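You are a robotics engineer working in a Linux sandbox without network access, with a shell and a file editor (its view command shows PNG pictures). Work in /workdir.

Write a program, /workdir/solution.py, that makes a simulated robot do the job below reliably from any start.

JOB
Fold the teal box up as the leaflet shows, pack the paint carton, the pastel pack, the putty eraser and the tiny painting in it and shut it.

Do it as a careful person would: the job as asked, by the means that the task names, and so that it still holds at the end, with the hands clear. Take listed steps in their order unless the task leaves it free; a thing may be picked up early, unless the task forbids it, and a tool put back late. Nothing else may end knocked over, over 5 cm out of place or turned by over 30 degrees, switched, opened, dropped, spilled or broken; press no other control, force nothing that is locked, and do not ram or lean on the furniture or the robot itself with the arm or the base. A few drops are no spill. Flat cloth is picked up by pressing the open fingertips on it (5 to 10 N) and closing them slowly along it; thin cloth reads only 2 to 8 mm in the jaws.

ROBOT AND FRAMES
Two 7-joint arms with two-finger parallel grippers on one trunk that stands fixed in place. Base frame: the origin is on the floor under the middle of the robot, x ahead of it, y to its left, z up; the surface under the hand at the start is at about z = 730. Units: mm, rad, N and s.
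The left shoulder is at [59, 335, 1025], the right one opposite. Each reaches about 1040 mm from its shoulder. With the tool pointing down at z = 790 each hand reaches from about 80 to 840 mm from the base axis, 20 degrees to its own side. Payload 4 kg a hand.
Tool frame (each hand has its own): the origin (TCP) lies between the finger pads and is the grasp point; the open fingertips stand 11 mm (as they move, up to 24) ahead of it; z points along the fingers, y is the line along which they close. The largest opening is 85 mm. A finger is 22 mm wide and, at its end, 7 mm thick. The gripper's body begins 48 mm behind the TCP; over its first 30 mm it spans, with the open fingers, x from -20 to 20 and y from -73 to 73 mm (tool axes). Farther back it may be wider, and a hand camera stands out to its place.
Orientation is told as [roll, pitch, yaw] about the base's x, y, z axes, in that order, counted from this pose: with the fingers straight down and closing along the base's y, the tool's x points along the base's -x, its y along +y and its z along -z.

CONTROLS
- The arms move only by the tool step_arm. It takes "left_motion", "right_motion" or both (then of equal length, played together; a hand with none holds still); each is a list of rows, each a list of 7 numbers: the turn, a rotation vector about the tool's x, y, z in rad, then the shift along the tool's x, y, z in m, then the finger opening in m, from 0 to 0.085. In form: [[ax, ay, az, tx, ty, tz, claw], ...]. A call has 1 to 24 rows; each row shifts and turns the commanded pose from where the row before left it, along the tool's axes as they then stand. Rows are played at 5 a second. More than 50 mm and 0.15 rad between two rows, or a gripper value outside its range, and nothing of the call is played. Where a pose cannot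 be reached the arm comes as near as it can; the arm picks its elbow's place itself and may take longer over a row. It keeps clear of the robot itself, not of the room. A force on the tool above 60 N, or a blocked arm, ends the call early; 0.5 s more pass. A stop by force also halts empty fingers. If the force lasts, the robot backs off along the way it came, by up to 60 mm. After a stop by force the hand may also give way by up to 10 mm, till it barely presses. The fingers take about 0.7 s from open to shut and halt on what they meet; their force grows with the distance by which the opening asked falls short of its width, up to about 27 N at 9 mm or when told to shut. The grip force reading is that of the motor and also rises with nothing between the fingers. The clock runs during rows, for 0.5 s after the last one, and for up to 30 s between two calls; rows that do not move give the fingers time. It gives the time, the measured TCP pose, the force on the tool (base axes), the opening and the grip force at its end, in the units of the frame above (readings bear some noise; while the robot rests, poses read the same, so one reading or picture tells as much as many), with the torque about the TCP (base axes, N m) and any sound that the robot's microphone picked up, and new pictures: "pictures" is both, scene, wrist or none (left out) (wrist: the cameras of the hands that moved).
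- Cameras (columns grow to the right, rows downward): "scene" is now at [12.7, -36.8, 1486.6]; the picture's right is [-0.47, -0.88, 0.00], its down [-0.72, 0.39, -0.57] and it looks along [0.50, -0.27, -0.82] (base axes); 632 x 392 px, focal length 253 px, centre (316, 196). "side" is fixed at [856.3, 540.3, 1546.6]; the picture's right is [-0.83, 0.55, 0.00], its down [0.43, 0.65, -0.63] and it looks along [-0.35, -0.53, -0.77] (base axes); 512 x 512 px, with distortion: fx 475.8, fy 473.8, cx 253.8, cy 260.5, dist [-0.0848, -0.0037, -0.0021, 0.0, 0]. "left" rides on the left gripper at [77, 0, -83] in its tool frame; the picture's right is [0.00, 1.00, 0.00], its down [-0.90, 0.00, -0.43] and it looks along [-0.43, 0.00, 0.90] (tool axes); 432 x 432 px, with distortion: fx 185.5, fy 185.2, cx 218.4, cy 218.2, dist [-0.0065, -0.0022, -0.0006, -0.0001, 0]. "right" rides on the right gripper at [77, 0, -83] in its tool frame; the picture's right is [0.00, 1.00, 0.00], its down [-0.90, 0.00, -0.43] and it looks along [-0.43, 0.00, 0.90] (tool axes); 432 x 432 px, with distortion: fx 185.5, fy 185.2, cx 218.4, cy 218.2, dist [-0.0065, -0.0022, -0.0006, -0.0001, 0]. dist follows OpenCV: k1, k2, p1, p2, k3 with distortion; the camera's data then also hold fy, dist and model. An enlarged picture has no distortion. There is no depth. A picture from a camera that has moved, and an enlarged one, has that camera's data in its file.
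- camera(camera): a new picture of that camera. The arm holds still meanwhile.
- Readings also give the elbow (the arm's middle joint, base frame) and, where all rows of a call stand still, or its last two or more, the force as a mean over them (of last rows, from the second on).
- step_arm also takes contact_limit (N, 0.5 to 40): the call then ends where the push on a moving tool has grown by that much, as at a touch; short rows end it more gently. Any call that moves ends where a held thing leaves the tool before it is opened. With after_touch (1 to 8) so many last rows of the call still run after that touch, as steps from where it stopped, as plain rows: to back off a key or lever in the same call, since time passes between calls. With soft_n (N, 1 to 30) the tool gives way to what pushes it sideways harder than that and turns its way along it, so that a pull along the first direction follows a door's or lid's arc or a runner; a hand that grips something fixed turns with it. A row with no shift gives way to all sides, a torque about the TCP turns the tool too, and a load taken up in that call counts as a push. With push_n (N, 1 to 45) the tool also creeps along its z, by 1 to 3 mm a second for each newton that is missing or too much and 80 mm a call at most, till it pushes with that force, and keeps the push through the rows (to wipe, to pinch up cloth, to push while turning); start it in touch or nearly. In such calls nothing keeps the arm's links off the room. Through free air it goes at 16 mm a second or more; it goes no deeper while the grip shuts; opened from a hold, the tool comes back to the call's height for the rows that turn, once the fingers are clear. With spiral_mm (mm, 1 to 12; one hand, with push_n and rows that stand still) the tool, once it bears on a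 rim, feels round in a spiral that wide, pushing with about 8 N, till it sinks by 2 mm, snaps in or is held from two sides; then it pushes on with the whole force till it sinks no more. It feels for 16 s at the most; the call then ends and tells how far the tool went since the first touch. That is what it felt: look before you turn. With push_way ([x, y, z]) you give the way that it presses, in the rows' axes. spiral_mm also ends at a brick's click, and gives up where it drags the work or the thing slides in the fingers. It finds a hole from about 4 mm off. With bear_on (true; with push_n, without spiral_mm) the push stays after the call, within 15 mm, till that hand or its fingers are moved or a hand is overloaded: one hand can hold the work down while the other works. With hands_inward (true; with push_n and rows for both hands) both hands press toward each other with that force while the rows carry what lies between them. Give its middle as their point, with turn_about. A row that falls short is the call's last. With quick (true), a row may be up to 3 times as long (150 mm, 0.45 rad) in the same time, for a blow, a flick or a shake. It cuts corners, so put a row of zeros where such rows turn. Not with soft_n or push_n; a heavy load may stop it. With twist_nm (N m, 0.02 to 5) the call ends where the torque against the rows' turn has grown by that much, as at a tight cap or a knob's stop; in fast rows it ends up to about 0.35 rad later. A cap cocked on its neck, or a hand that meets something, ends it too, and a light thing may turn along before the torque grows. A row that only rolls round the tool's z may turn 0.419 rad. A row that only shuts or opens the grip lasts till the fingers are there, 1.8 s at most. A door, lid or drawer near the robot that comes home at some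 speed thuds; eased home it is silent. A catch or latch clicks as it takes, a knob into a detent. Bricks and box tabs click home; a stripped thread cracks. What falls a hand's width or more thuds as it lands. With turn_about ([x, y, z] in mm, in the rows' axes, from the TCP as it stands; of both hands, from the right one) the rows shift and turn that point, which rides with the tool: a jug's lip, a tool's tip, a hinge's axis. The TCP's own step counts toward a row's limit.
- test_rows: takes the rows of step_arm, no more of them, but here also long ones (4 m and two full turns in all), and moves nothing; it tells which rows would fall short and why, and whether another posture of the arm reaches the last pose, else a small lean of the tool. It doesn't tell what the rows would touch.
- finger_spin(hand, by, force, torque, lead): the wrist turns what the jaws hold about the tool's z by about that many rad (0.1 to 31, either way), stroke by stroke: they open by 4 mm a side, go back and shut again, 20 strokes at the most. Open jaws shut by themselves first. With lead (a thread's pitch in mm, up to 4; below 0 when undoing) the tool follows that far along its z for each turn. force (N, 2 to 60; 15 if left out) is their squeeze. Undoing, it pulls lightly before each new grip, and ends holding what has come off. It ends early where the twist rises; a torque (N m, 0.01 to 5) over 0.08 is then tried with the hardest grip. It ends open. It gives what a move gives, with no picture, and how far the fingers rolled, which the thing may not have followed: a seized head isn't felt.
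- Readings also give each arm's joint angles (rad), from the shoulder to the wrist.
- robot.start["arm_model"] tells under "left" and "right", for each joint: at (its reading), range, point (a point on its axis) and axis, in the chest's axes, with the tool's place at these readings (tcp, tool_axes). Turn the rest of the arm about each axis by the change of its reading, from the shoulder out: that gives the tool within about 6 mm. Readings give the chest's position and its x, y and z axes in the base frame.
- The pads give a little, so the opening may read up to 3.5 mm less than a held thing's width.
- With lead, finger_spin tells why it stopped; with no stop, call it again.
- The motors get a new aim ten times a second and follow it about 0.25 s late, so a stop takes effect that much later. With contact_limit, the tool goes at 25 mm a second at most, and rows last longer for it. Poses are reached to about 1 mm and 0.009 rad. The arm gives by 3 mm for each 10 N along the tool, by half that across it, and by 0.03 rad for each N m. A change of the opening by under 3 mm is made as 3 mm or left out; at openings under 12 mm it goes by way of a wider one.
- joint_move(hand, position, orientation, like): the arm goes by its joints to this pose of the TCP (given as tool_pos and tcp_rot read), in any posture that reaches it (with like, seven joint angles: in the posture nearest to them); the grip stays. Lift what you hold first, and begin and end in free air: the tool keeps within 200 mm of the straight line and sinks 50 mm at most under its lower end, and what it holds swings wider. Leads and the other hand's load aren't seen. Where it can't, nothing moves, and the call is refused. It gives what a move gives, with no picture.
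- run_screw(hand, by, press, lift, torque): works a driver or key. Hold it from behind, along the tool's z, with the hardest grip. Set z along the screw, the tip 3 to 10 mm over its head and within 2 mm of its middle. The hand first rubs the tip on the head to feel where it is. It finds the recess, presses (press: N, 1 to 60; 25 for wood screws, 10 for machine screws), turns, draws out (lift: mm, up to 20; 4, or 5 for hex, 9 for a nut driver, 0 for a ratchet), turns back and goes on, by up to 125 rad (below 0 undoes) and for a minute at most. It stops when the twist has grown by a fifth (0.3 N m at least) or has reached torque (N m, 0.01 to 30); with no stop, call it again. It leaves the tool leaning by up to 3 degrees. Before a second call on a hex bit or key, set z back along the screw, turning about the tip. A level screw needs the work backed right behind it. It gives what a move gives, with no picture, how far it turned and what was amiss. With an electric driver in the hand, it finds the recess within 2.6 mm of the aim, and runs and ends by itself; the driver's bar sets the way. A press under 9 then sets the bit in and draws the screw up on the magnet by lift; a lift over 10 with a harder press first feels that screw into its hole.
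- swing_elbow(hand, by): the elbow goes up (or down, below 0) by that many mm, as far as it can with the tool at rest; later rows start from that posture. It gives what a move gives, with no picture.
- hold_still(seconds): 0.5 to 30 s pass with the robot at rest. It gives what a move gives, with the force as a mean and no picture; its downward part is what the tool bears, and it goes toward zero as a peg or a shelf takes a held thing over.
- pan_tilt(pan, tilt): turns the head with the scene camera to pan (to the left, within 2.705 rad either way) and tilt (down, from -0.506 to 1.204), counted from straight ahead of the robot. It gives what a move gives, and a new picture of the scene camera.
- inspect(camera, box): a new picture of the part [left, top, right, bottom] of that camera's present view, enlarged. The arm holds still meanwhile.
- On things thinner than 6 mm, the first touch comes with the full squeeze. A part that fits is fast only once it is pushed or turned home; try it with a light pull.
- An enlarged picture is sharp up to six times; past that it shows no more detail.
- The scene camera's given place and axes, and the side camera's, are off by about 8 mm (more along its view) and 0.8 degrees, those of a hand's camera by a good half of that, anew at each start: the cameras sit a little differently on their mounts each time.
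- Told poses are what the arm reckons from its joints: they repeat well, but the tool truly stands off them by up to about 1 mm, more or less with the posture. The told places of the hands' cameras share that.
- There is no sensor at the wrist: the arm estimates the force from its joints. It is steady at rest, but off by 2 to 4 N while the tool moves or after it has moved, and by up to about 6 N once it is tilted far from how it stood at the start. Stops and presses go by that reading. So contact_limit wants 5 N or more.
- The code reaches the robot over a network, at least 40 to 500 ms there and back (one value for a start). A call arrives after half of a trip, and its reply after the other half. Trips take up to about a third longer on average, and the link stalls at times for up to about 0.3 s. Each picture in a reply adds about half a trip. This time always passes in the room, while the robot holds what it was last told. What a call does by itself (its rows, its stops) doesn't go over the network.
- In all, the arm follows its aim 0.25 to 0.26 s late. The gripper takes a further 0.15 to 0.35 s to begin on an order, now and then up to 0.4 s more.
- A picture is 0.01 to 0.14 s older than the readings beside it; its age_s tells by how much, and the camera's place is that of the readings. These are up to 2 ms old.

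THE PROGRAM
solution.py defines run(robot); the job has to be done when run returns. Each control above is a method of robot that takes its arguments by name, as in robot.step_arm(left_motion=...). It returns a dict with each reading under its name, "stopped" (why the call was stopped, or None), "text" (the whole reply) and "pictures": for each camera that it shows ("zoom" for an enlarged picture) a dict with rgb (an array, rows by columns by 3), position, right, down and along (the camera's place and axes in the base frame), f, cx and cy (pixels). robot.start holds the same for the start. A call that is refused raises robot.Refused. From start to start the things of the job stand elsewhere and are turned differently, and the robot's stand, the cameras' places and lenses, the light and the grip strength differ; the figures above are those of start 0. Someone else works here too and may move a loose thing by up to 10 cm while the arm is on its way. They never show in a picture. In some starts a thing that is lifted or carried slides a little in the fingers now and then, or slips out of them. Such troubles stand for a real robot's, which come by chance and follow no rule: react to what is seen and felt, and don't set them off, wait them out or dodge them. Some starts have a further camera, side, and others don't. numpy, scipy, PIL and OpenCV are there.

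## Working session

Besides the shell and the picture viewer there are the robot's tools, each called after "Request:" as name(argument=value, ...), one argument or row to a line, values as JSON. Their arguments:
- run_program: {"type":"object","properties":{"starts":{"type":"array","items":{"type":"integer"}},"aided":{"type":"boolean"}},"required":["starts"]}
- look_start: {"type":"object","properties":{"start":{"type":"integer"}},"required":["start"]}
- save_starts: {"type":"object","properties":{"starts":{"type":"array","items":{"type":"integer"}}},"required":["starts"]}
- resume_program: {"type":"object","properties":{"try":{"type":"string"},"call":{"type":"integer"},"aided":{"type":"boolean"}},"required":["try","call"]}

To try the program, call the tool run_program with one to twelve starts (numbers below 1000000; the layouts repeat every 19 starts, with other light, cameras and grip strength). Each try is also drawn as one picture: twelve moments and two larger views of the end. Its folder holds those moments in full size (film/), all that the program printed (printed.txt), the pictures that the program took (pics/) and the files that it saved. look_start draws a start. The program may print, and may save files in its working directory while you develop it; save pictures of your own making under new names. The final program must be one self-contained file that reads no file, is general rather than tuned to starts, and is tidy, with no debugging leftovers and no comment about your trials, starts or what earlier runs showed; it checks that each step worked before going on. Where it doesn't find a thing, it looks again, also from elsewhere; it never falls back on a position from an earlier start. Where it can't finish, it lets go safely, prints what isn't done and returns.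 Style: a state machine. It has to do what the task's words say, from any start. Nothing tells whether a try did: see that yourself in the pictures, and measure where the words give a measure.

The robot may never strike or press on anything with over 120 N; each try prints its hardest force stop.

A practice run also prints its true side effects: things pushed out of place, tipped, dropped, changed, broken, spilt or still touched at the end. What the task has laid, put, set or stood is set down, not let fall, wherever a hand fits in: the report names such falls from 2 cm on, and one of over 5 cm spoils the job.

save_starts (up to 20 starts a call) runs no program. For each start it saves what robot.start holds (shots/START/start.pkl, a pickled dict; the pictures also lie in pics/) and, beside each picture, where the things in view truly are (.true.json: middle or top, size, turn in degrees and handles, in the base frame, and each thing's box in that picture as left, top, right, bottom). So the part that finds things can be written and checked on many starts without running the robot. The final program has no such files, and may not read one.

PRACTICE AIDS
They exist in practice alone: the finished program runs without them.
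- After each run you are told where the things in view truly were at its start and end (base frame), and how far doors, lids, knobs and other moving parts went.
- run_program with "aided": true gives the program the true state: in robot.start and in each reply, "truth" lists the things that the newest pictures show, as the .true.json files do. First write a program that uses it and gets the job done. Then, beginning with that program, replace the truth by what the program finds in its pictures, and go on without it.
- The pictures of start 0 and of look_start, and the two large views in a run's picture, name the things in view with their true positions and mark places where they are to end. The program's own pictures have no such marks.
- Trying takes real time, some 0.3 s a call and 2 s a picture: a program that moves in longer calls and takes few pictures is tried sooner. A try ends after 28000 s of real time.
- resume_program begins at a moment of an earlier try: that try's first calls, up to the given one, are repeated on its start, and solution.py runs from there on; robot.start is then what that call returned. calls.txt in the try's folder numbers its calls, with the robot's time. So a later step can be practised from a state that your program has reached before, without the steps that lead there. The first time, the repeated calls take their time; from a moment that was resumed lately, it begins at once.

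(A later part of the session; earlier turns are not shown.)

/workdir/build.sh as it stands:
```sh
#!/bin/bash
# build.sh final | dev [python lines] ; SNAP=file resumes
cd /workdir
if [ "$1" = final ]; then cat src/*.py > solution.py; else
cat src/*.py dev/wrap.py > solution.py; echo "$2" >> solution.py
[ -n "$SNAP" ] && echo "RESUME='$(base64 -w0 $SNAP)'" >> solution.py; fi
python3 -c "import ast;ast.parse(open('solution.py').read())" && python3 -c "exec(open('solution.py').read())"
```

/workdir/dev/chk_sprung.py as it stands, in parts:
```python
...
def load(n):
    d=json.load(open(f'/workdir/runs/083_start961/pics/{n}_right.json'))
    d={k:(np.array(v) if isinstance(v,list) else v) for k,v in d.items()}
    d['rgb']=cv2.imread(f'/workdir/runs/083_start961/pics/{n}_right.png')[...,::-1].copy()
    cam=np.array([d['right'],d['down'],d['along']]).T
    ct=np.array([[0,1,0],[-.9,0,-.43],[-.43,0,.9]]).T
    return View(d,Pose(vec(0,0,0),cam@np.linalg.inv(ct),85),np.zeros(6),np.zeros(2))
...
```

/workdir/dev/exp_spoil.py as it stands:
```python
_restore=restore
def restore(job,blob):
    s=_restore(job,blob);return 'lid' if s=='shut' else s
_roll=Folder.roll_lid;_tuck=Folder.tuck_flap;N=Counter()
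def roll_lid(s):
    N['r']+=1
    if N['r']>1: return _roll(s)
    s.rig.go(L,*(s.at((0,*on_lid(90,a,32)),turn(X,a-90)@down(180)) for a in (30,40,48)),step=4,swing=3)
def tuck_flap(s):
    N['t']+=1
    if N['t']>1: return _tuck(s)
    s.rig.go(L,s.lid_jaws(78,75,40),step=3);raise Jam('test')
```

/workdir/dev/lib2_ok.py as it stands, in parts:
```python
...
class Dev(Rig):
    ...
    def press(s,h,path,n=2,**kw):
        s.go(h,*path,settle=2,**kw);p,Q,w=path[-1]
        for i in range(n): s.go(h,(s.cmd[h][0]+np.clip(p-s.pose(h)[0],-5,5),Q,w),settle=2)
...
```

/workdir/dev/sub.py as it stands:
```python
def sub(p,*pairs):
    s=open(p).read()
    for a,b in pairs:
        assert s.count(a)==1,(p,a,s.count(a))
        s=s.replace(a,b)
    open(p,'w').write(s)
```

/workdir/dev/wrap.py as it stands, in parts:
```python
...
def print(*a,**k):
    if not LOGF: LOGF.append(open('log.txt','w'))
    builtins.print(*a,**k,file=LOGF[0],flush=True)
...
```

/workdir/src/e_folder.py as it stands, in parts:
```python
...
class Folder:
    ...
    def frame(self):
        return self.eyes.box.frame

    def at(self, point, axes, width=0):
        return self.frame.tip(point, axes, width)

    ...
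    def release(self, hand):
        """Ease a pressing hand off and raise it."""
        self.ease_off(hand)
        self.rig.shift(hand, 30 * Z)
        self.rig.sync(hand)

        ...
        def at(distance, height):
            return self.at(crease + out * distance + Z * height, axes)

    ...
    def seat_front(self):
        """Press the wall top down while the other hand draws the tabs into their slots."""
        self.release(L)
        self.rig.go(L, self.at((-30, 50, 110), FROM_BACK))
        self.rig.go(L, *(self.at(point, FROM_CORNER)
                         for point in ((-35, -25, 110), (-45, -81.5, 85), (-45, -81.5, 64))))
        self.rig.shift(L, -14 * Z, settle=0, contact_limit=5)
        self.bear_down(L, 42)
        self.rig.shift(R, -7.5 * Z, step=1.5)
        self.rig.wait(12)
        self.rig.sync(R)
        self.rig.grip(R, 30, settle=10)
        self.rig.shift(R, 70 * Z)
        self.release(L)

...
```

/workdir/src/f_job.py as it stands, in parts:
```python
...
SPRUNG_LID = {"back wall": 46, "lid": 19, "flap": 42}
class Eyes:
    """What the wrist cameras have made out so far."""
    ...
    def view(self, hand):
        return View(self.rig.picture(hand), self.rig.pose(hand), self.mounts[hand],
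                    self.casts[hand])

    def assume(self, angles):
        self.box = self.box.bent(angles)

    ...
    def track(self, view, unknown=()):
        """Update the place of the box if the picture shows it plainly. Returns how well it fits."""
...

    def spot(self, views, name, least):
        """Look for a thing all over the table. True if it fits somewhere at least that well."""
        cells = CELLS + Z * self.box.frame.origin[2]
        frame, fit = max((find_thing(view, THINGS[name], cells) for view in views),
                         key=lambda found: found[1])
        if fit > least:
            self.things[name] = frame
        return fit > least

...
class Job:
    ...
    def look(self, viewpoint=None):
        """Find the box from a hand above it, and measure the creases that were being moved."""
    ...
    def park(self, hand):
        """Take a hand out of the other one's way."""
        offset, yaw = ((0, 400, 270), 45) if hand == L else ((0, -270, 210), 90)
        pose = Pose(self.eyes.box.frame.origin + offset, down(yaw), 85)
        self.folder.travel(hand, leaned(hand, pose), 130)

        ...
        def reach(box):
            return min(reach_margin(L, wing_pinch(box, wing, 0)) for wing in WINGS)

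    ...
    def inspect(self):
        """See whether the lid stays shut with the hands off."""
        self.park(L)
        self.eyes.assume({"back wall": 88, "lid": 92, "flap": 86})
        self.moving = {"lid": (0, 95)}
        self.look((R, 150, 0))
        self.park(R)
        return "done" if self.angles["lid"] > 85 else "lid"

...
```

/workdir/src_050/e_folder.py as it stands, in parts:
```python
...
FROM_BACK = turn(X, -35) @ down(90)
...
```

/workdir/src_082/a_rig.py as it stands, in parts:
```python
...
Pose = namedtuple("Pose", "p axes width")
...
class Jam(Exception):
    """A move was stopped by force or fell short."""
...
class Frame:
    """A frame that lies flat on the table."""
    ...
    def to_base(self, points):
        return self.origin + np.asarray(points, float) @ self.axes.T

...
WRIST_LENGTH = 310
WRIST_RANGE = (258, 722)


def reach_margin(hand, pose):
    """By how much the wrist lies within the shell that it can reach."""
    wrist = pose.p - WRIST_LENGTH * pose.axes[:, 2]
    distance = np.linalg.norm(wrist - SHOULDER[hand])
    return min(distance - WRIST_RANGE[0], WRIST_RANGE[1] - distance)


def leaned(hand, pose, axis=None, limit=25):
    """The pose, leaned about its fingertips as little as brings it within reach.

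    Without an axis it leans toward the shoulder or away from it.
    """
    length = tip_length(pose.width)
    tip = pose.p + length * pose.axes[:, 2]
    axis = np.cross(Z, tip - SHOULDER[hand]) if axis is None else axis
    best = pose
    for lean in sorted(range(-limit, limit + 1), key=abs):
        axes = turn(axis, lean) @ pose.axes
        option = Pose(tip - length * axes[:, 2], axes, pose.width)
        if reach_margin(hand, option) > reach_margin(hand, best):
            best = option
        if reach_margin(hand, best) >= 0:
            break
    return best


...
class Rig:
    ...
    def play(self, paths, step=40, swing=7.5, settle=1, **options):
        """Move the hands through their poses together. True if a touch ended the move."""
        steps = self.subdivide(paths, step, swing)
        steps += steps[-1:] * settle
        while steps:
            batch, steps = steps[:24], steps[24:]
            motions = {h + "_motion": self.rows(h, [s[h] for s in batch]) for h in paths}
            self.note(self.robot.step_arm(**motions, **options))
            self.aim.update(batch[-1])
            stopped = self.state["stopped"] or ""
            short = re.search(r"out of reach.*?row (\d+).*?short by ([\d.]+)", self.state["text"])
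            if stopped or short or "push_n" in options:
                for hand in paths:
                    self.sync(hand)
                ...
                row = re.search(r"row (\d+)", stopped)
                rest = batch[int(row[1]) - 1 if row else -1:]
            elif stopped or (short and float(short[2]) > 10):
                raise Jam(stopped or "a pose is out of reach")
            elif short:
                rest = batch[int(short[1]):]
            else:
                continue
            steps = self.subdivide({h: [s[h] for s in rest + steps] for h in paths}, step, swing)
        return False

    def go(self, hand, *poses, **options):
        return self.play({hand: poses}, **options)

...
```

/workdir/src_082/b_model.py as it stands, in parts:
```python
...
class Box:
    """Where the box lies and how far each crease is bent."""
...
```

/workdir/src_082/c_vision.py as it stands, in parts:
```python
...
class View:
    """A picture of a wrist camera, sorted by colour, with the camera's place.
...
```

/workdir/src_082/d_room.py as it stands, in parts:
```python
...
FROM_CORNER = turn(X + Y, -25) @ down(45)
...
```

```bash
cd /workdir; python3 - <<'E'
exec(open('dev/sub.py').read())
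sub('src/f_job.py',
('''    def spot(self, views, name, least):''','''    def card_behind(self, view):
        """Whether card shows behind the top of the back wall, where a shut box has none."""
        points = self.box.frame.to_base([(u, 100, 50) for u in range(-80, 81, 10)])
        return view.at(view.teal, points).mean() > 0.4

    def spot(self, views, name, least):'''),
('''        self.look((R, 150, 0))
        self.park(R)
''','''        if self.eyes.card_behind(self.look((R, 150, 0))):
            self.eyes.assume(SPRUNG_LID)
        self.park(R)
'''))
E
cat > dev/chk_behind.py <<'E'
import json,glob,pickle
exec(''.join(open(f).read() for f in sorted(glob.glob('/workdir/src/*.py'))))
for f in sorted(glob.glob('/workdir/runs/08[1-9]_*/views.pkl')):
    for x in pickle.load(open(f,'rb')):
        if x['state'] not in('inspect','shut') or x['angles']['lid']<90: continue
        cam=dict(x['cam']);cam['rgb']=cv2.imdecode(cam['rgb'],1)
        v=View(cam,Pose(*x['tool']),x['mount'],np.zeros(2))
        e=Eyes(None);e.box=Box(Frame(x['est'][0],x['est'][1],x['est'][3],x['est'][2]),x['angles']);e.track(v,{'lid':0})
        p=e.box.frame.to_base([(u, 100, 50) for u in range(-80, 81, 10)])
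        print(f.split('/')[-2],round(x['tang']['lid']),round(v.at(v.teal,p).mean(),2),end=' | ')
E
python3 dev/chk_behind.py
SNAP=runs/084_start961/snap_0434_shut.bin ./build.sh dev "$(cat dev/exp_spoil.py)
Folder.roll_lid=roll_lid;Folder.tuck_flap=tuck_flap"
```

```text
081_start171 94 0.0 | 081_start172 93 0.0 | 081_start174 94 0.0 | 081_start178 95 0.0 | 081_start179 93 0.0 | 081_start180 93 0.0 | 081_start181 95 0.0 | 082_start176 94 0.0 | 082_start183 94 0.0 | 082_start184 94 0.0 | 082_start185 93 0.0 | 082_start186 94 0.0 | 082_start187 93 0.0 | 082_start188 93 0.0 | 082_start189 94 0.0 | 084_start961 93 0.0 | 085_start961 94 0.0 | 086_start961 89 0.0 | 087_start961 94 0.0 | 088_start961 18 0.94 | 088_start961 42 0.95 | 
```

Request:
resume_program(
  try="084_start961",
  call=434,
  aided=true,
)

```text
start 961: the program ran to its end; ended at 1310 s after 94 calls; force stops 0; side effects: none; picture: runs/089_start961/film.png
truly, at the start (base frame, mm): teal box middle [397.0, 15.0, 731.0], turned -2.0 degrees; paint carton middle [353.0, -354.0, 740.0], turned -177.0 degrees; teal box inside top [397.0, 17.0, 733.0], turned -2.0 degrees; pastel pack middle [300.0, -237.0, 739.0], turned 62.0 degrees; putty eraser middle [406.0, -223.0, 738.0], turned -170.0 degrees; tiny painting middle [624.0, -404.0, 738.0], turned 60.0 degrees; teal box front wall middle [393.0, -91.0, 731.0], turned to -0.0 degrees (shut 90.0, open 0.0); teal box wall top middle [392.0, -118.0, 731.0], turned to -0.0 degrees (shut 90.0, open 0.0); teal box left side middle [271.0, 20.0, 731.0], turned to 0.0 degrees (shut 90.0, open 0.0); teal box left front ear middle [268.0, -88.0, 731.0], turned to -0.0 degrees (shut 90.0, open 0.0); teal box inner wall middle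 [391.0, -145.0, 731.0], turned to -0.0 degrees (shut 90.0, open 0.0); teal box back wall middle [401.0, 121.0, 731.0], turned to -0.0 degrees (shut 90.0, open 0.0); teal box right side middle [523.0, 10.0, 731.0], turned to 0.0 degrees (shut 90.0, open 0.0); teal box right front ear middle [518.0, -97.0, 731.0], turned to -0.0 degrees (shut 90.0, open 0.0); teal box left back ear middle [276.0, 125.0, 731.0], turned to 0.0 degrees (shut 90.0, open 0.0); teal box right back ear middle [526.0, 115.0, 731.0], turned to 0.0 degrees (shut 90.0, open 0.0)
truly, at the end (base frame, mm): teal box middle [378.0, 77.0, 731.0], turned -11.0 degrees; paint carton middle [323.0, 89.0, 743.0], turned 80.0 degrees; teal box inside top [378.0, 79.0, 733.0], turned -11.0 degrees; pastel pack middle [376.0, 57.0, 742.0], turned 80.0 degrees; putty eraser middle [385.0, 121.0, 741.0], turned 169.0 degrees; tiny painting middle [434.0, 68.0, 741.0], turned 79.0 degrees; teal box wall top middle [363.0, 0.0, 780.0], turned to 85.5 degrees (shut 90.0, open 0.0); teal box front wall middle [362.0, -3.0, 756.0], turned to 89.4 degrees (shut 90.0, open 0.0); teal box inner wall middle [363.0, 3.0, 756.0], turned to 93.7 degrees (shut 90.0, open 0.0); teal box lid flap middle [364.0, 8.0, 758.0], turned to 86.1 degrees (shut 90.0, open 0.0); teal box lid middle [379.0, 84.0, 778.0], turned to 93.4 degrees (shut 90.0, open 0.0); teal box right side middle [477.0, 58.0, 756.0], turned to 89.9 degrees (shut 90.0, open 0.0); teal box right lid wing middle [474.0, 63.0, 760.0], turned to 90.4 degrees (shut 90.0, open 0.0); box leaflet middle [679.0, -93.0, 863.0], turned -94.0 degrees; teal box left lid wing middle [283.0, 100.0, 760.0], turned to 87.7 degrees (shut 90.0, open 0.0); teal box left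 side middle [278.0, 96.0, 756.0], turned to 89.3 degrees (shut 90.0, open 0.0)
truly, parts that move: teal box front wall turns from 90 (shut) to 0 (open) degrees: -0 at the start, -0 to 90.5 on the way, 89.4 at the end; teal box wall top turns from 90 (shut) to 0 (open) degrees: -0 at the start, -0 to 87.9 on the way, 85.5 at the end; teal box left side turns from 90 (shut) to 0 (open) degrees: 0 at the start, 0 to 89.3 on the way, 89.3 at the end; teal box left front ear turns from 90 (shut) to 0 (open) degrees: -0 at the start, -0 to -0 on the way, -0 at the end; teal box inner wall turns from 90 (shut) to 0 (open) degrees: -0 at the start, -0 to 93.7 on the way, 93.7 at the end; teal box back wall turns from 90 (shut) to 0 (open) degrees: -0 at the start, -0 to 90.6 on the way, 87.4 at the end; teal box right side turns from 90 (shut) to 0 (open) degrees: 0 at the start, 0 to 90 on the way, 89.9 at the end; teal box right front ear turns from 90 (shut) to 0 (open) degrees: -0 at the start, -0 to -0 on the way, -0 at the end
END done #528 t1310 FW=89 WT=86 LS=89 LFE=90 IW=94 BW=87 RS=90 RFE=90 LBE=89 RBE=90 FL=86 RWg=90 LID=93 LWg=88 | survey1 place2 sides5 front_ears3 front_wall3 roll1 tabs1 back_ears3 flap2 back_wall2 wing_room1 wings5 pack7 pick7 put6 lid3 inspect3 tuck2 recover1 | stops 0
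```

```bash
cd /workdir; cut -c1-230 $(ls -d runs/* | tail -1)/log.txt
```

```text
== lid #434 t1089
    push_back #440 l [-0.6 95.4 77.6] F[ 3.  -3.5  1.9] w0 el650 | r [  0.  -93.4  38.7] F[1.1 0.  1.3] w0 el-80 | FW=89 WT=88 LS=89 LFE=90 IW=91 BW=77 RS=90 RFE=90 LBE=89 RBE=89 FL=45 RWg=91 LID=15 LWg=86 [-1.2  0.3]
     roll_lid #442 l [ 0.8 60.3 73.4] F[1.6 0.6 2.3] w0 el558 | r [  0.2 -95.6  38.3] F[ 0.3 -3.6  0.9] w0 el-80 | BW=91 LBE=90 LID=40 [-0.9 -2.7]
  #447 sh 0.30 mv [ 0.6 -6.1] err [1.3 1.4] -0.2 | LID=35 | LID 36/35
== inspect #450 t1126
  #453 sh 0.77 mv [  0.4 -41.3] err [0.8 1.1] -0.3 | BW=46 LID=17 | LID 18/17
== lid #454 t1138
    push_back #460 l [ 0.6 95.4 77.2] F[ 3.7 -2.6  3.2] w0 el634 | r [  0.4 -92.6  37.7] F[0.2 0.5 0.6] w0 el-153 | BW=76 LBE=88 LID=20 [-1.3  1.3]
     roll_lid #466 l [ 0.3 48.3 58.7] F[ 2.3 -4.9  4.3] w82 el410 | r [  0.3 -92.4  37.9] F[0.  0.3 0.3] w0 el-153 | BW=90 LID=69 LWg=87 [-1.  1.]
  #471 sh 0.86 mv [-0.3  2.2] err [0.6 1.3] -0.1 |  | LID 70/70
== tuck #471 t1180
== recover #472 t1182
  #486 sh 0.86 mv [-0.  -0.1] err [0.7 1.1] -0.2 | LID=42 LWg=86 | LID 86/42
== inspect #486 t1207
  #489 sh 0.75 mv [ 0.6 -1.3] err [ 1.3 -0.2] 0.2 | BW=50 | LID 90/42
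== lid #490 t1217
    push_back #496 l [ 0.6 95.6 77.2] F[ 2.9 -2.9  2.6] w0 el530 | r [ -0.1 -93.4  38. ] F[ 1.5 -0.   0.3] w0 el-195 | BW=62 LID=48 [-1.4  0.8]
     roll_lid #502 l [ 0.  47.8 58.4] F[ 2.2 -2.2  3.6] w82 el350 | r [ -0.1 -93.3  38. ] F[1.3 0.2 0.5] w0 el-195 | BW=90 LID=71 LWg=87 [-1.3  0.5]
  #507 sh 0.86 mv [-0.   2.4] err [1.3 1.8] -0.1 |  | LID 70/70
== tuck #507 t1260
    tuck_flap #518 l [ 0.6 45.6 44.7] F[ 1.  -1.6  3.9] w76 el236 | r [ -0.5 -92.8  54.6] F[ 0.5  1.5 -1.2] w0 el-65 | WT=86 IW=93 BW=87 FL=87 LID=92 [-1.2 -1.2]
    press_lid #524 l [  0.2  65.8 104.9] F[-0.2 -2.3  1.9] w79 el259 | r [ -0.6 -55.9 108.8] F[ 0.8  1.3 -1.3] w0 el-72 | 
== inspect #524 t1297
  #527 sh 0.78 mv [ 0.2 -0.6] err [1.4 0.6] -0.0 |  | LID 90/93
END done #528 t1310 FW=89 WT=86 LS=89 LFE=90 IW=94 BW=87 RS=90 RFE=90 LBE=89 RBE=90 FL=86 RWg=90 LID=93 LWg=88
```

```bash
cd /workdir; grep -l "joint [0-9] at its end" runs/0[78]*/log.txt; grep -h "force on the tool passed" runs/0[678]*/log.txt | cut -c1-110; python3 - <<'E'
import pickle
s=pickle.load(open('/workdir/shots/0/start.pkl','rb')) 
for j in s['arm_model']['left']['joints'] if 'joints' in s['arm_model']['left'] else s['arm_model']['left'].items(): print(j)
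E
ls runs/084_start961/snap* | grep -i "roll\|front"; SNAP=runs/084_start961/snap_0168_roll.bin ./build.sh dev "
_bd=Folder.bear_down
def bd(s,h,f):
    p=s.rig.pose(h);print('\n bear',h,np.round(s.rig.state[h+'_joint angles'],2).tolist(),p.p,reach_margin(h,p),np.linalg.norm(p.p-310*p.axes[:,2]-SHOULDER[h]),s.rig.state['chest position'] if 'chest position' in s.rig.state else '');_bd(s,h,f);print(' after',np.round(s.rig.state[h+'_joint angles'],2).tolist())
Folder.bear_down=bd;STOP_AT='back_ears'"
```

```text
runs/076_start138/log.txt
runs/077_start137/log.txt
runs/078_start138/log.txt
runs/084_start961/log.txt
   STOP 182 stopped in row 8 (left hand): the force on the tool passed its limit at 71 N (the readings are fro
('at', [-0.24382, 0.67649, -1.06081, 1.40918, 0.58835, 1.39399, 2.31832])
('range', [[-3.05433, 3.05433], [-2.19911, 2.19911], [-3.05433, 3.05433], [0.03491, 2.53073], [-3.05433, 3.05433], [-2.04204, 2.04204], [-3.05433, 3.05433]])
('point', [[60.0, 330.0, -128.4], [58.7, 335.2, 0.0], [185.0, 373.2, 164.1], [309.3, 400.9, 331.6], [445.6, 246.6, 298.3], [516.5, 170.1, 279.7], [516.3, 170.0, 112.2]])
('axis', [[0.0, 0.0, -1.0], [-0.2414, 0.9704, 0.0], [0.6075, 0.1511, 0.7798], [0.5426, 0.6381, -0.5464], [0.6703, -0.7209, -0.1762], [0.7323, 0.681, -0.0001], [-0.0003, 0.0001, -1.0]])
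('slides', [False, False, False, False, False, False, False])
('tcp', [516.2, 170.0, -29.8])
('tool_axes', [[-1.0, -0.0016, 0.0003], [-0.0016, 1.0, 0.0001], [-0.0003, 0.0001, -1.0]])
runs/084_start961/snap_0096_front_ears.bin
runs/084_start961/snap_0125_front_ears.bin
runs/084_start961/snap_0143_front_ears.bin
runs/084_start961/snap_0143_front_wall.bin
runs/084_start961/snap_0157_front_wall.bin
runs/084_start961/snap_0168_front_wall.bin
runs/084_start961/snap_0168_roll.bin
```

Request:
resume_program(
  try="084_start961",
  call=168,
  aided=true,
)

```text
start 961: the program did not end by itself; ended at 33905 s after 36450 calls; force stops 1, the hardest at 64 N; side effects: set box roll is still touched; picture: runs/090_start961/film.png
truly, at the start (base frame, mm): teal box middle [397.0, 15.0, 731.0], turned -2.0 degrees; paint carton middle [353.0, -354.0, 740.0], turned -177.0 degrees; teal box inside top [397.0, 17.0, 733.0], turned -2.0 degrees; pastel pack middle [300.0, -237.0, 739.0], turned 62.0 degrees; putty eraser middle [406.0, -223.0, 738.0], turned -170.0 degrees; tiny painting middle [624.0, -404.0, 738.0], turned 60.0 degrees; teal box front wall middle [393.0, -91.0, 731.0], turned to -0.0 degrees (shut 90.0, open 0.0); teal box wall top middle [392.0, -118.0, 731.0], turned to -0.0 degrees (shut 90.0, open 0.0); teal box left side middle [271.0, 20.0, 731.0], turned to 0.0 degrees (shut 90.0, open 0.0); teal box left front ear middle [268.0, -88.0, 731.0], turned to -0.0 degrees (shut 90.0, open 0.0); teal box inner wall middle [391.0, -145.0, 731.0], turned to -0.0 degrees (shut 90.0, open 0.0); teal box back wall middle [401.0, 121.0, 731.0], turned to -0.0 degrees (shut 90.0, open 0.0); teal box right side middle [523.0,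 10.0, 731.0], turned to 0.0 degrees (shut 90.0, open 0.0); teal box right front ear middle [518.0, -97.0, 731.0], turned to -0.0 degrees (shut 90.0, open 0.0); teal box left back ear middle [276.0, 125.0, 731.0], turned to 0.0 degrees (shut 90.0, open 0.0); teal box right back ear middle [526.0, 115.0, 731.0], turned to 0.0 degrees (shut 90.0, open 0.0)
truly, at the end (base frame, mm): teal box middle [394.0, 124.0, 731.0], turned -10.0 degrees; paint carton middle [353.0, -354.0, 740.0], turned -177.0 degrees; teal box inside top [394.0, 126.0, 733.0], turned -10.0 degrees; pastel pack middle [300.0, -237.0, 739.0], turned 62.0 degrees; putty eraser middle [406.0, -223.0, 738.0], turned -170.0 degrees; tiny painting middle [624.0, -404.0, 738.0], turned 60.0 degrees; teal box wall top middle [381.0, 47.0, 781.0], turned to 70.4 degrees (shut 90.0, open 0.0); teal box left front ear middle [309.0, 59.0, 756.0], turned to 89.6 degrees (shut 90.0, open 0.0); teal box inner wall middle [382.0, 50.0, 758.0], turned to 108.2 degrees (shut 90.0, open 0.0); teal box front wall middle [380.0, 43.0, 756.0], turned to 89.8 degrees (shut 90.0, open 0.0); teal box left side middle [293.0, 141.0, 756.0], turned to 88.4 degrees (shut 90.0, open 0.0); teal box right front ear middle [453.0, 34.0, 756.0], turned to 89.6 degrees (shut 90.0, open 0.0); teal box right side middle [495.0, 107.0, 756.0], turned to 88.4 degrees (shut 90.0, open 0.0); teal box left back ear middle [306.0, 245.0, 755.0], turned to -11.5 degrees (shut 90.0, open 0.0); teal box back wall middle [412.0, 228.0, 731.0], turned to 0.0 degrees (shut 90.0, open 0.0); teal box right back ear middle [516.0, 210.0, 755.0], turned to -6.5 degrees (shut 90.0, open 0.0)
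truly, parts that move: teal box front wall turns from 90 (shut) to 0 (open) degrees: -0 at the start, -0.1 to 90.6 on the way, 89.8 at the end; teal box wall top turns from 90 (shut) to 0 (open) degrees: -0 at the start, -0 to 81.9 on the way, 70.4 at the end; teal box left side turns from 90 (shut) to 0 (open) degrees: 0 at the start, 0 to 145.9 on the way, 88.4 at the end; teal box left front ear turns from 90 (shut) to 0 (open) degrees: -0 at the start, -27.5 to 144.7 on the way, 89.6 at the end; teal box inner wall turns from 90 (shut) to 0 (open) degrees: -0 at the start, -0 to 124.9 on the way, 108.2 at the end; teal box back wall turns from 90 (shut) to 0 (open) degrees: -0 at the start, -0.1 to 1 on the way, 0 at the end; teal box right side turns from 90 (shut) to 0 (open) degrees: 0 at the start, 0 to 142.9 on the way, 88.4 at the end; teal box right front ear turns from 90 (shut) to 0 (open) degrees: -0 at the start, -19.1 to 144 on the way, 89.6 at the end
```

```bash
cd /workdir; cut -c1-200 $(ls -d runs/* | tail -1)/log.txt | grep -v '^$' | uniq -f2
```

```text
== roll #168 t418
   roll_front #175 l [ 0.2 49.2  8.7] F[ 1.8  0.1 39.8] w86 el506 | r [ 46.1 -76.4  17.7] F[0.5 0.6 6.8] w14 el-25 | FW=90 WT=48 LS=87 LFE=90 IW=124 RS=87 RFE=90 LBE=-13 RBE=-7 [-1.2 -0.2]
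 bear left [0.38, 0.52, -0.36, 2.49, -0.18, -0.26, 2.07] [327.   72.4 807.5] -2.5049470358276835 255.49505296417232 [0.0, -0.1, 1024.9]
   STOP 182 stopped in row 9 (left hand): the force on the tool passed its limit at 64 N (the readings are from after the stop); the commanded pose is now the mea
   NOTE 182 left hand out of reach, approached as far as the arm can: row 8 (row 8: joint 4 at its end (1 is at the shoulder); short by 0.0 mm and 0.0 rad)
   NOTE 182 heard: click, click
   NOTE 183 left hand out of reach, approached as far as the arm can: row 1 (row 1: joint 4 at its end (1 is at the shoulder); short by 0.0 mm and 0.0 rad)
 after [0.25, 0.6, -0.48, 2.55, -0.2, -0.47, 2.02]
   NOTE 199 left hand out of reach, approached as far as the arm can: row 1 (row 1: joint 4 at its end (1 is at the shoulder); short by 30.0 mm and 0.0 rad)
== recover #199 t482
   NOTE 203 left hand out of reach, approached as far as the arm can: row 1 (row 1: joint 4 at its end (1 is at the shoulder); short by 3.0 mm and 0.0 rad)
   NOTE 204 left hand out of reach, approached as far as the arm can: row 1 (row 1: joint 4 at its end (1 is at the shoulder); short by 4.0 mm and 0.0 rad)
   NOTE 205 left hand out of reach, approached as far as the arm can: row 4 (row 4: joint 4 at its end (1 is at the shoulder); short by 4.0 mm and 0.0 rad)
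   NOTE 206 left hand out of reach, approached as far as the arm can: row 1 (row 1: joint 4 at its end (1 is at the shoulder); short by 4.0 mm and 0.0 rad)
   NOTE 30554 left hand out of reach, approached as far as the arm can: row 4 (row 4: joint 4 at its end (1 is at the shoulder); short by 4.0 mm and 0.0 rad)
   NOTE 30555 left hand out of reach, approached as far as the arm can: row 1 (row 1: joint 4 at its end (1 is at the shoulder); short by 4.0 mm and 0.0 rad)
   NOTE 30570 left hand out of reach, approached as far as the arm can: row 4 (row 4: joint 4 at its end (1 is at the shoulder); short by 4.0 mm and 0.0 rad)
   NOTE 30571 left hand out of reach, approached as far as the arm can: row 1 (row 1: joint 4 at its end (1 is at the shoulder); short by 3.0 mm and 0.0 rad)
```

```bash
cd /workdir; grep -n "while " src/*.py
python3 - <<'E'
exec(open('dev/sub.py').read())
sub('src/a_rig.py',
('''def leaned(hand, pose, axis=None, limit=25):
    """The pose, leaned about its fingertips as little as brings it within reach.
''','''def leaned(hand, pose, axis=None, limit=25, spare=0):
    """The pose, leaned about its fingertips as little as brings it within reach, with mm to spare.
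'''),
('''        if reach_margin(hand, best) >= 0:''','''        if reach_margin(hand, best) >= spare:'''),
('''WRIST_RANGE = (258, 722)
''','''WRIST_RANGE = (258, 722)
MOST_CALLS = 30
'''),
('''        while steps:
            batch, steps''','''        for _ in range(MOST_CALLS):
            if not steps:
                return False
            batch, steps'''),
('''rest + steps] for h in paths}, step, swing)
        return False
''','''rest + steps] for h in paths}, step, swing)
        raise Jam("the move makes no headway")
'''))
sub('src/e_folder.py',
('''        self.release(L)
        self.rig.go(L, self.at((-30, 50, 110), FROM_BACK))
        self.rig.go(L, *(self.at(point, FROM_CORNER)
''','''        press = leaned(L, self.at((-45, -81.5, 50), FROM_CORNER), limit=7, spare=25)
        self.release(L)
        self.rig.go(L, self.at((-30, 50, 110), FROM_BACK))
        self.rig.go(L, *(self.at(point, self.frame.axes.T @ press.axes)
'''))
E
sed -n '/def play/,/def go/p' src/a_rig.py; awk 'length>100' src/*.py; grep -h -B1 -A1 "at its end" runs/07[678]*/log.txt | grep NOTE | cut -c1-170 | head -8; rm -rf runs/090_start961/pics; du -sh runs | tail -1
```

```text
src/a_rig.py:8:One hand holds the box down while the other bends each crease well past its
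src/a_rig.py:228:        while steps:
src/a_rig.py:269:        """Go up to a height, across while turning the way the wrist can, and down."""
src/d_room.py:12:# How a hand leans while it presses the box down.
src/d_room.py:17:# Where the fingertips and the hands pass while they fold, in the box frame.
src/e_folder.py:185:        """Push a raised panel on to an angle and keep it there while the crease sets."""
src/e_folder.py:195:        """Sweep an ear of a standing side inward and keep it there while the crease sets."""
src/e_folder.py:262:        """Press the wall top down while the other hand draws the tabs into their slots."""
src/e_folder.py:311:        """Keep the back wall upright and the lid tipped by an angle while both creases set."""
src/e_folder.py:382:        The fingers stay shut while the push is hard, since one alone would give way.
src/f_job.py:544:        while state != "done":
    def play(self, paths, step=40, swing=7.5, settle=1, **options):
        """Move the hands through their poses together. True if a touch ended the move."""
        steps = self.subdivide(paths, step, swing)
        steps += steps[-1:] * settle
        for _ in range(MOST_CALLS):
            if not steps:
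                return False
            batch, steps = steps[:24], steps[24:]
            motions = {h + "_motion": self.rows(h, [s[h] for s in batch]) for h in paths}
            self.note(self.robot.step_arm(**motions, **options))
            self.aim.update(batch[-1])
            stopped = self.state["stopped"] or ""
            short = re.search(r"out of reach.*?row (\d+).*?short by ([\d.]+)", self.state["text"])
            if stopped or short or "push_n" in options:
                for hand in paths:
                    self.sync(hand)
            if "as much as was asked" in stopped:
                return True
            if "left the tool" in stopped:
                if self.carrying:
                    self.carrying = False
                    raise Slip()
                row = re.search(r"row (\d+)", stopped)
                rest = batch[int(row[1]) - 1 if row else -1:]
            elif stopped or (short and float(short[2]) > 10):
                raise Jam(stopped or "a pose is out of reach")
            elif short:
                rest = batch[int(short[1]):]
            else:
                continue
            steps = self.subdivide({h: [s[h] for s in rest + steps] for h in paths}, step, swing)
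        raise Jam("the move makes no headway")

    def go(self, hand, *poses, **options):
   NOTE 317 left hand out of reach, approached as far as the arm can: row 5 (row 5: joint 4, 6 at its end (1 is at the shoulder); short by 13.0 mm and 0.052 rad)
   NOTE 319 left hand out of reach, approached as far as the arm can: row 3 (row 3: joint 4, 6 at its end (1 is at the shoulder); short by 5.0 mm and 0.0 rad)
   NOTE 320 left hand out of reach, approached as far as the arm can: row 2 (row 2: joint 4, 6 at its end (1 is at the shoulder); short by 4.0 mm and 0.0 rad)
   NOTE 321 left hand out of reach, approached as far as the arm can: row 2 (row 2: joint 4, 6 at its end (1 is at the shoulder); short by 5.0 mm and 0.017 rad)
   NOTE 322 left hand out of reach, approached as far as the arm can: row 2 (row 2: joint 4, 6 at its end (1 is at the shoulder); short by 5.0 mm and 0.017 rad)
   NOTE 323 left hand out of reach, approached as far as the arm can: row 2 (row 2: joint 4, 6 at its end (1 is at the shoulder); short by 5.0 mm and 0.0 rad)
   NOTE 324 left hand out of reach, approached as far as the arm can: row 3 (row 3: joint 4, 6 at its end (1 is at the shoulder); short by 4.0 mm and 0.0 rad)
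   NOTE 325 left hand out of reach, approached as far as the arm can: row 1 (row 1: joint 4, 6 at its end (1 is at the shoulder); short by 31.0 mm and 0.0 rad)
3.4G	runs
```

```bash
cd /workdir; SNAP=runs/084_start961/snap_0168_roll.bin ./build.sh dev "
_bd=Folder.bear_down
def bd(s,h,f):
    p=s.rig.pose(h);print('\n bear',h,np.round(s.rig.state[h+'_joint angles'],2).tolist(),p.p,reach_margin(h,p));_bd(s,h,f);print(' after',np.round(s.rig.state[h+'_joint angles'],2).tolist())
Folder.bear_down=bd;STOP_AT='back_ears'
_note=Rig.note
def note(s,r):
    _note(s,r);assert D.ncall<400
Rig.note=note"
```

```text
(no output)
```

Request:
resume_program(
  try="084_start961",
  call=168,
  aided=true,
)

```text
start 961: the program ran to its end; ended at 506 s after 33 calls; force stops 0; side effects: none; picture: runs/091_start961/film.png
truly, at the start (base frame, mm): teal box middle [397.0, 15.0, 731.0], turned -2.0 degrees; paint carton middle [353.0, -354.0, 740.0], turned -177.0 degrees; teal box inside top [397.0, 17.0, 733.0], turned -2.0 degrees; pastel pack middle [300.0, -237.0, 739.0], turned 62.0 degrees; putty eraser middle [406.0, -223.0, 738.0], turned -170.0 degrees; tiny painting middle [624.0, -404.0, 738.0], turned 60.0 degrees; teal box front wall middle [393.0, -91.0, 731.0], turned to -0.0 degrees (shut 90.0, open 0.0); teal box wall top middle [392.0, -118.0, 731.0], turned to -0.0 degrees (shut 90.0, open 0.0); teal box left side middle [271.0, 20.0, 731.0], turned to 0.0 degrees (shut 90.0, open 0.0); teal box left front ear middle [268.0, -88.0, 731.0], turned to -0.0 degrees (shut 90.0, open 0.0); teal box inner wall middle [391.0, -145.0, 731.0], turned to -0.0 degrees (shut 90.0, open 0.0); teal box back wall middle [401.0, 121.0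, 731.0], turned to -0.0 degrees (shut 90.0, open 0.0); teal box right side middle [523.0, 10.0, 731.0], turned to 0.0 degrees (shut 90.0, open 0.0); teal box right front ear middle [518.0, -97.0, 731.0], turned to -0.0 degrees (shut 90.0, open 0.0); teal box left back ear middle [276.0, 125.0, 731.0], turned to 0.0 degrees (shut 90.0, open 0.0); teal box right back ear middle [526.0, 115.0, 731.0], turned to 0.0 degrees (shut 90.0, open 0.0)
truly, at the end (base frame, mm): teal box middle [384.0, 135.0, 732.0], turned -10.0 degrees; paint carton middle [353.0, -354.0, 740.0], turned -177.0 degrees; teal box inside top [384.0, 137.0, 733.0], turned -10.0 degrees; pastel pack middle [300.0, -237.0, 739.0], turned 62.0 degrees; putty eraser middle [406.0, -223.0, 738.0], turned -170.0 degrees; tiny painting middle [624.0, -404.0, 738.0], turned 60.0 degrees; teal box wall top middle [370.0, 58.0, 780.0], turned to 89.2 degrees (shut 90.0, open 0.0); teal box left side middle [284.0, 153.0, 756.0], turned to 89.3 degrees (shut 90.0, open 0.0); teal box left front ear middle [299.0, 71.0, 756.0], turned to 89.6 degrees (shut 90.0, open 0.0); teal box inner wall middle [371.0, 62.0, 756.0], turned to 90.0 degrees (shut 90.0, open 0.0); teal box front wall middle [370.0, 55.0, 756.0], turned to 89.4 degrees (shut 90.0, open 0.0); teal box left back ear middle [296.0, 257.0, 755.0], turned to -12.8 degrees (shut 90.0, open 0.0); teal box right front ear middle [442.0, 45.0, 756.0], turned to 89.6 degrees (shut 90.0, open 0.0); teal box right side middle [484.0, 118.0, 756.0], turned to 89.3 degrees (shut 90.0, open 0.0); teal box back wall middle [402.0, 240.0, 732.0], turned to -0.1 degrees (shut 90.0, open 0.0); teal box right back ear middle [506.0, 220.0, 755.0], turned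 to -7.4 degrees (shut 90.0, open 0.0)
truly, parts that move: teal box front wall turns from 90 (shut) to 0 (open) degrees: -0 at the start, -0.1 to 90.6 on the way, 89.4 at the end; teal box wall top turns from 90 (shut) to 0 (open) degrees: -0 at the start, -0 to 90.3 on the way, 89.2 at the end; teal box left side turns from 90 (shut) to 0 (open) degrees: 0 at the start, 0 to 145.9 on the way, 89.3 at the end; teal box left front ear turns from 90 (shut) to 0 (open) degrees: -0 at the start, -27.5 to 144.7 on the way, 89.6 at the end; teal box inner wall turns from 90 (shut) to 0 (open) degrees: -0 at the start, -0 to 125.1 on the way, 90 at the end; teal box back wall turns from 90 (shut) to 0 (open) degrees: -0 at the start, -1.1 to 1 on the way, -0.1 at the end; teal box right side turns from 90 (shut) to 0 (open) degrees: 0 at the start, 0 to 142.9 on the way, 89.3 at the end; teal box right front ear turns from 90 (shut) to 0 (open) degrees: -0 at the start, -19.1 to 144 on the way, 89.6 at the end
END back_ears #201 t506 FW=89 WT=89 LS=89 LFE=90 IW=90 BW=-0 RS=89 RFE=90 LBE=-13 RBE=-7 FL=0 RWg=0 LID=-0 LWg=0 | survey1 place2 sides5 front_ears3 front_wall3 roll1 tabs1 | stops 0
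```

```bash
cd /workdir; cut -c1-200 $(ls -d runs/* | tail -1)/log.txt | grep -v '^$' | uniq -f2 | head -40
```

```text
== roll #168 t418
   roll_front #175 l [ 0.2 49.2  8.7] F[ 1.7  0.2 39.8] w86 el506 | r [ 46.2 -76.6  17.7] F[1.6 1.2 6.7] w14 el-24 | FW=90 WT=49 LS=87 LFE=90 IW=124 RS=87 RFE=90 LBE=-13 RBE=-7 [-1.2 -0.2]
 bear left [0.49, 0.48, -0.23, 2.39, 0.13, -0.03, 1.72] [327.9  70.7 807.8] 31.04910494569117
 after [0.55, 0.48, -0.18, 2.44, 0.13, -0.13, 1.72]
   NOTE 184 heard: click, click
   seat_front #188 l [-50.6 -80.5  84.3] F[ 1.7 -1.2 -0.2] w0 el266 | r [ 46.2 -77.6  78.9] F[ 0.9  0.9 -1.1] w30 el-47 | WT=89 LS=89 IW=90 RS=89 [-4.9  1.2]
== tabs #190 t476
  #192 sh 0.93 mv [-3.4  0.7] err [ 1.5 -0.5] 0.3 |  | FW 88/89
 bear right [1.46, 0.94, 1.01, 1.66, -0.89, 1.07, -1.92] [373.8  59.4 804.9] 208.9935239458306
 after [1.46, 0.92, 1.0, 1.69, -0.91, 1.03, -1.89]
  press_front #198 l [-65.8 393.9 259.9] F[ 1.8 -1.1  1.4] w85 el412 | r [ -4.2 -83.2  80.3] F[ 0.6  1.3 -0.5] w0 el-6 |  [-4.  -2.6]
  #201 sh 0.94 mv [-2.5 -3. ] err [ 1.5 -0.4] -0.0 |  | FW 88/89
END back_ears #201 t506 FW=89 WT=89 LS=89 LFE=90 IW=90 BW=-0 RS=89 RFE=90 LBE=-13 RBE=-7 FL=0 RWg=0 LID=-0 LWg=0
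```

```bash
cd /workdir; ./build.sh final; cp solution.py final_092.py; rm -rf src_092; cp -r src src_092; grep -c "DEV\|truth" solution.py; awk 'length>100' solution.py | wc -l; python3 -c "print([n%19 for n in (2994,3008,3023,3045,3063,3079,3097,3119,3142,3162,3182,3202)])"
```

```text
0
0
[11, 6, 2, 5, 4, 1, 0, 3, 7, 8, 9, 10]
```

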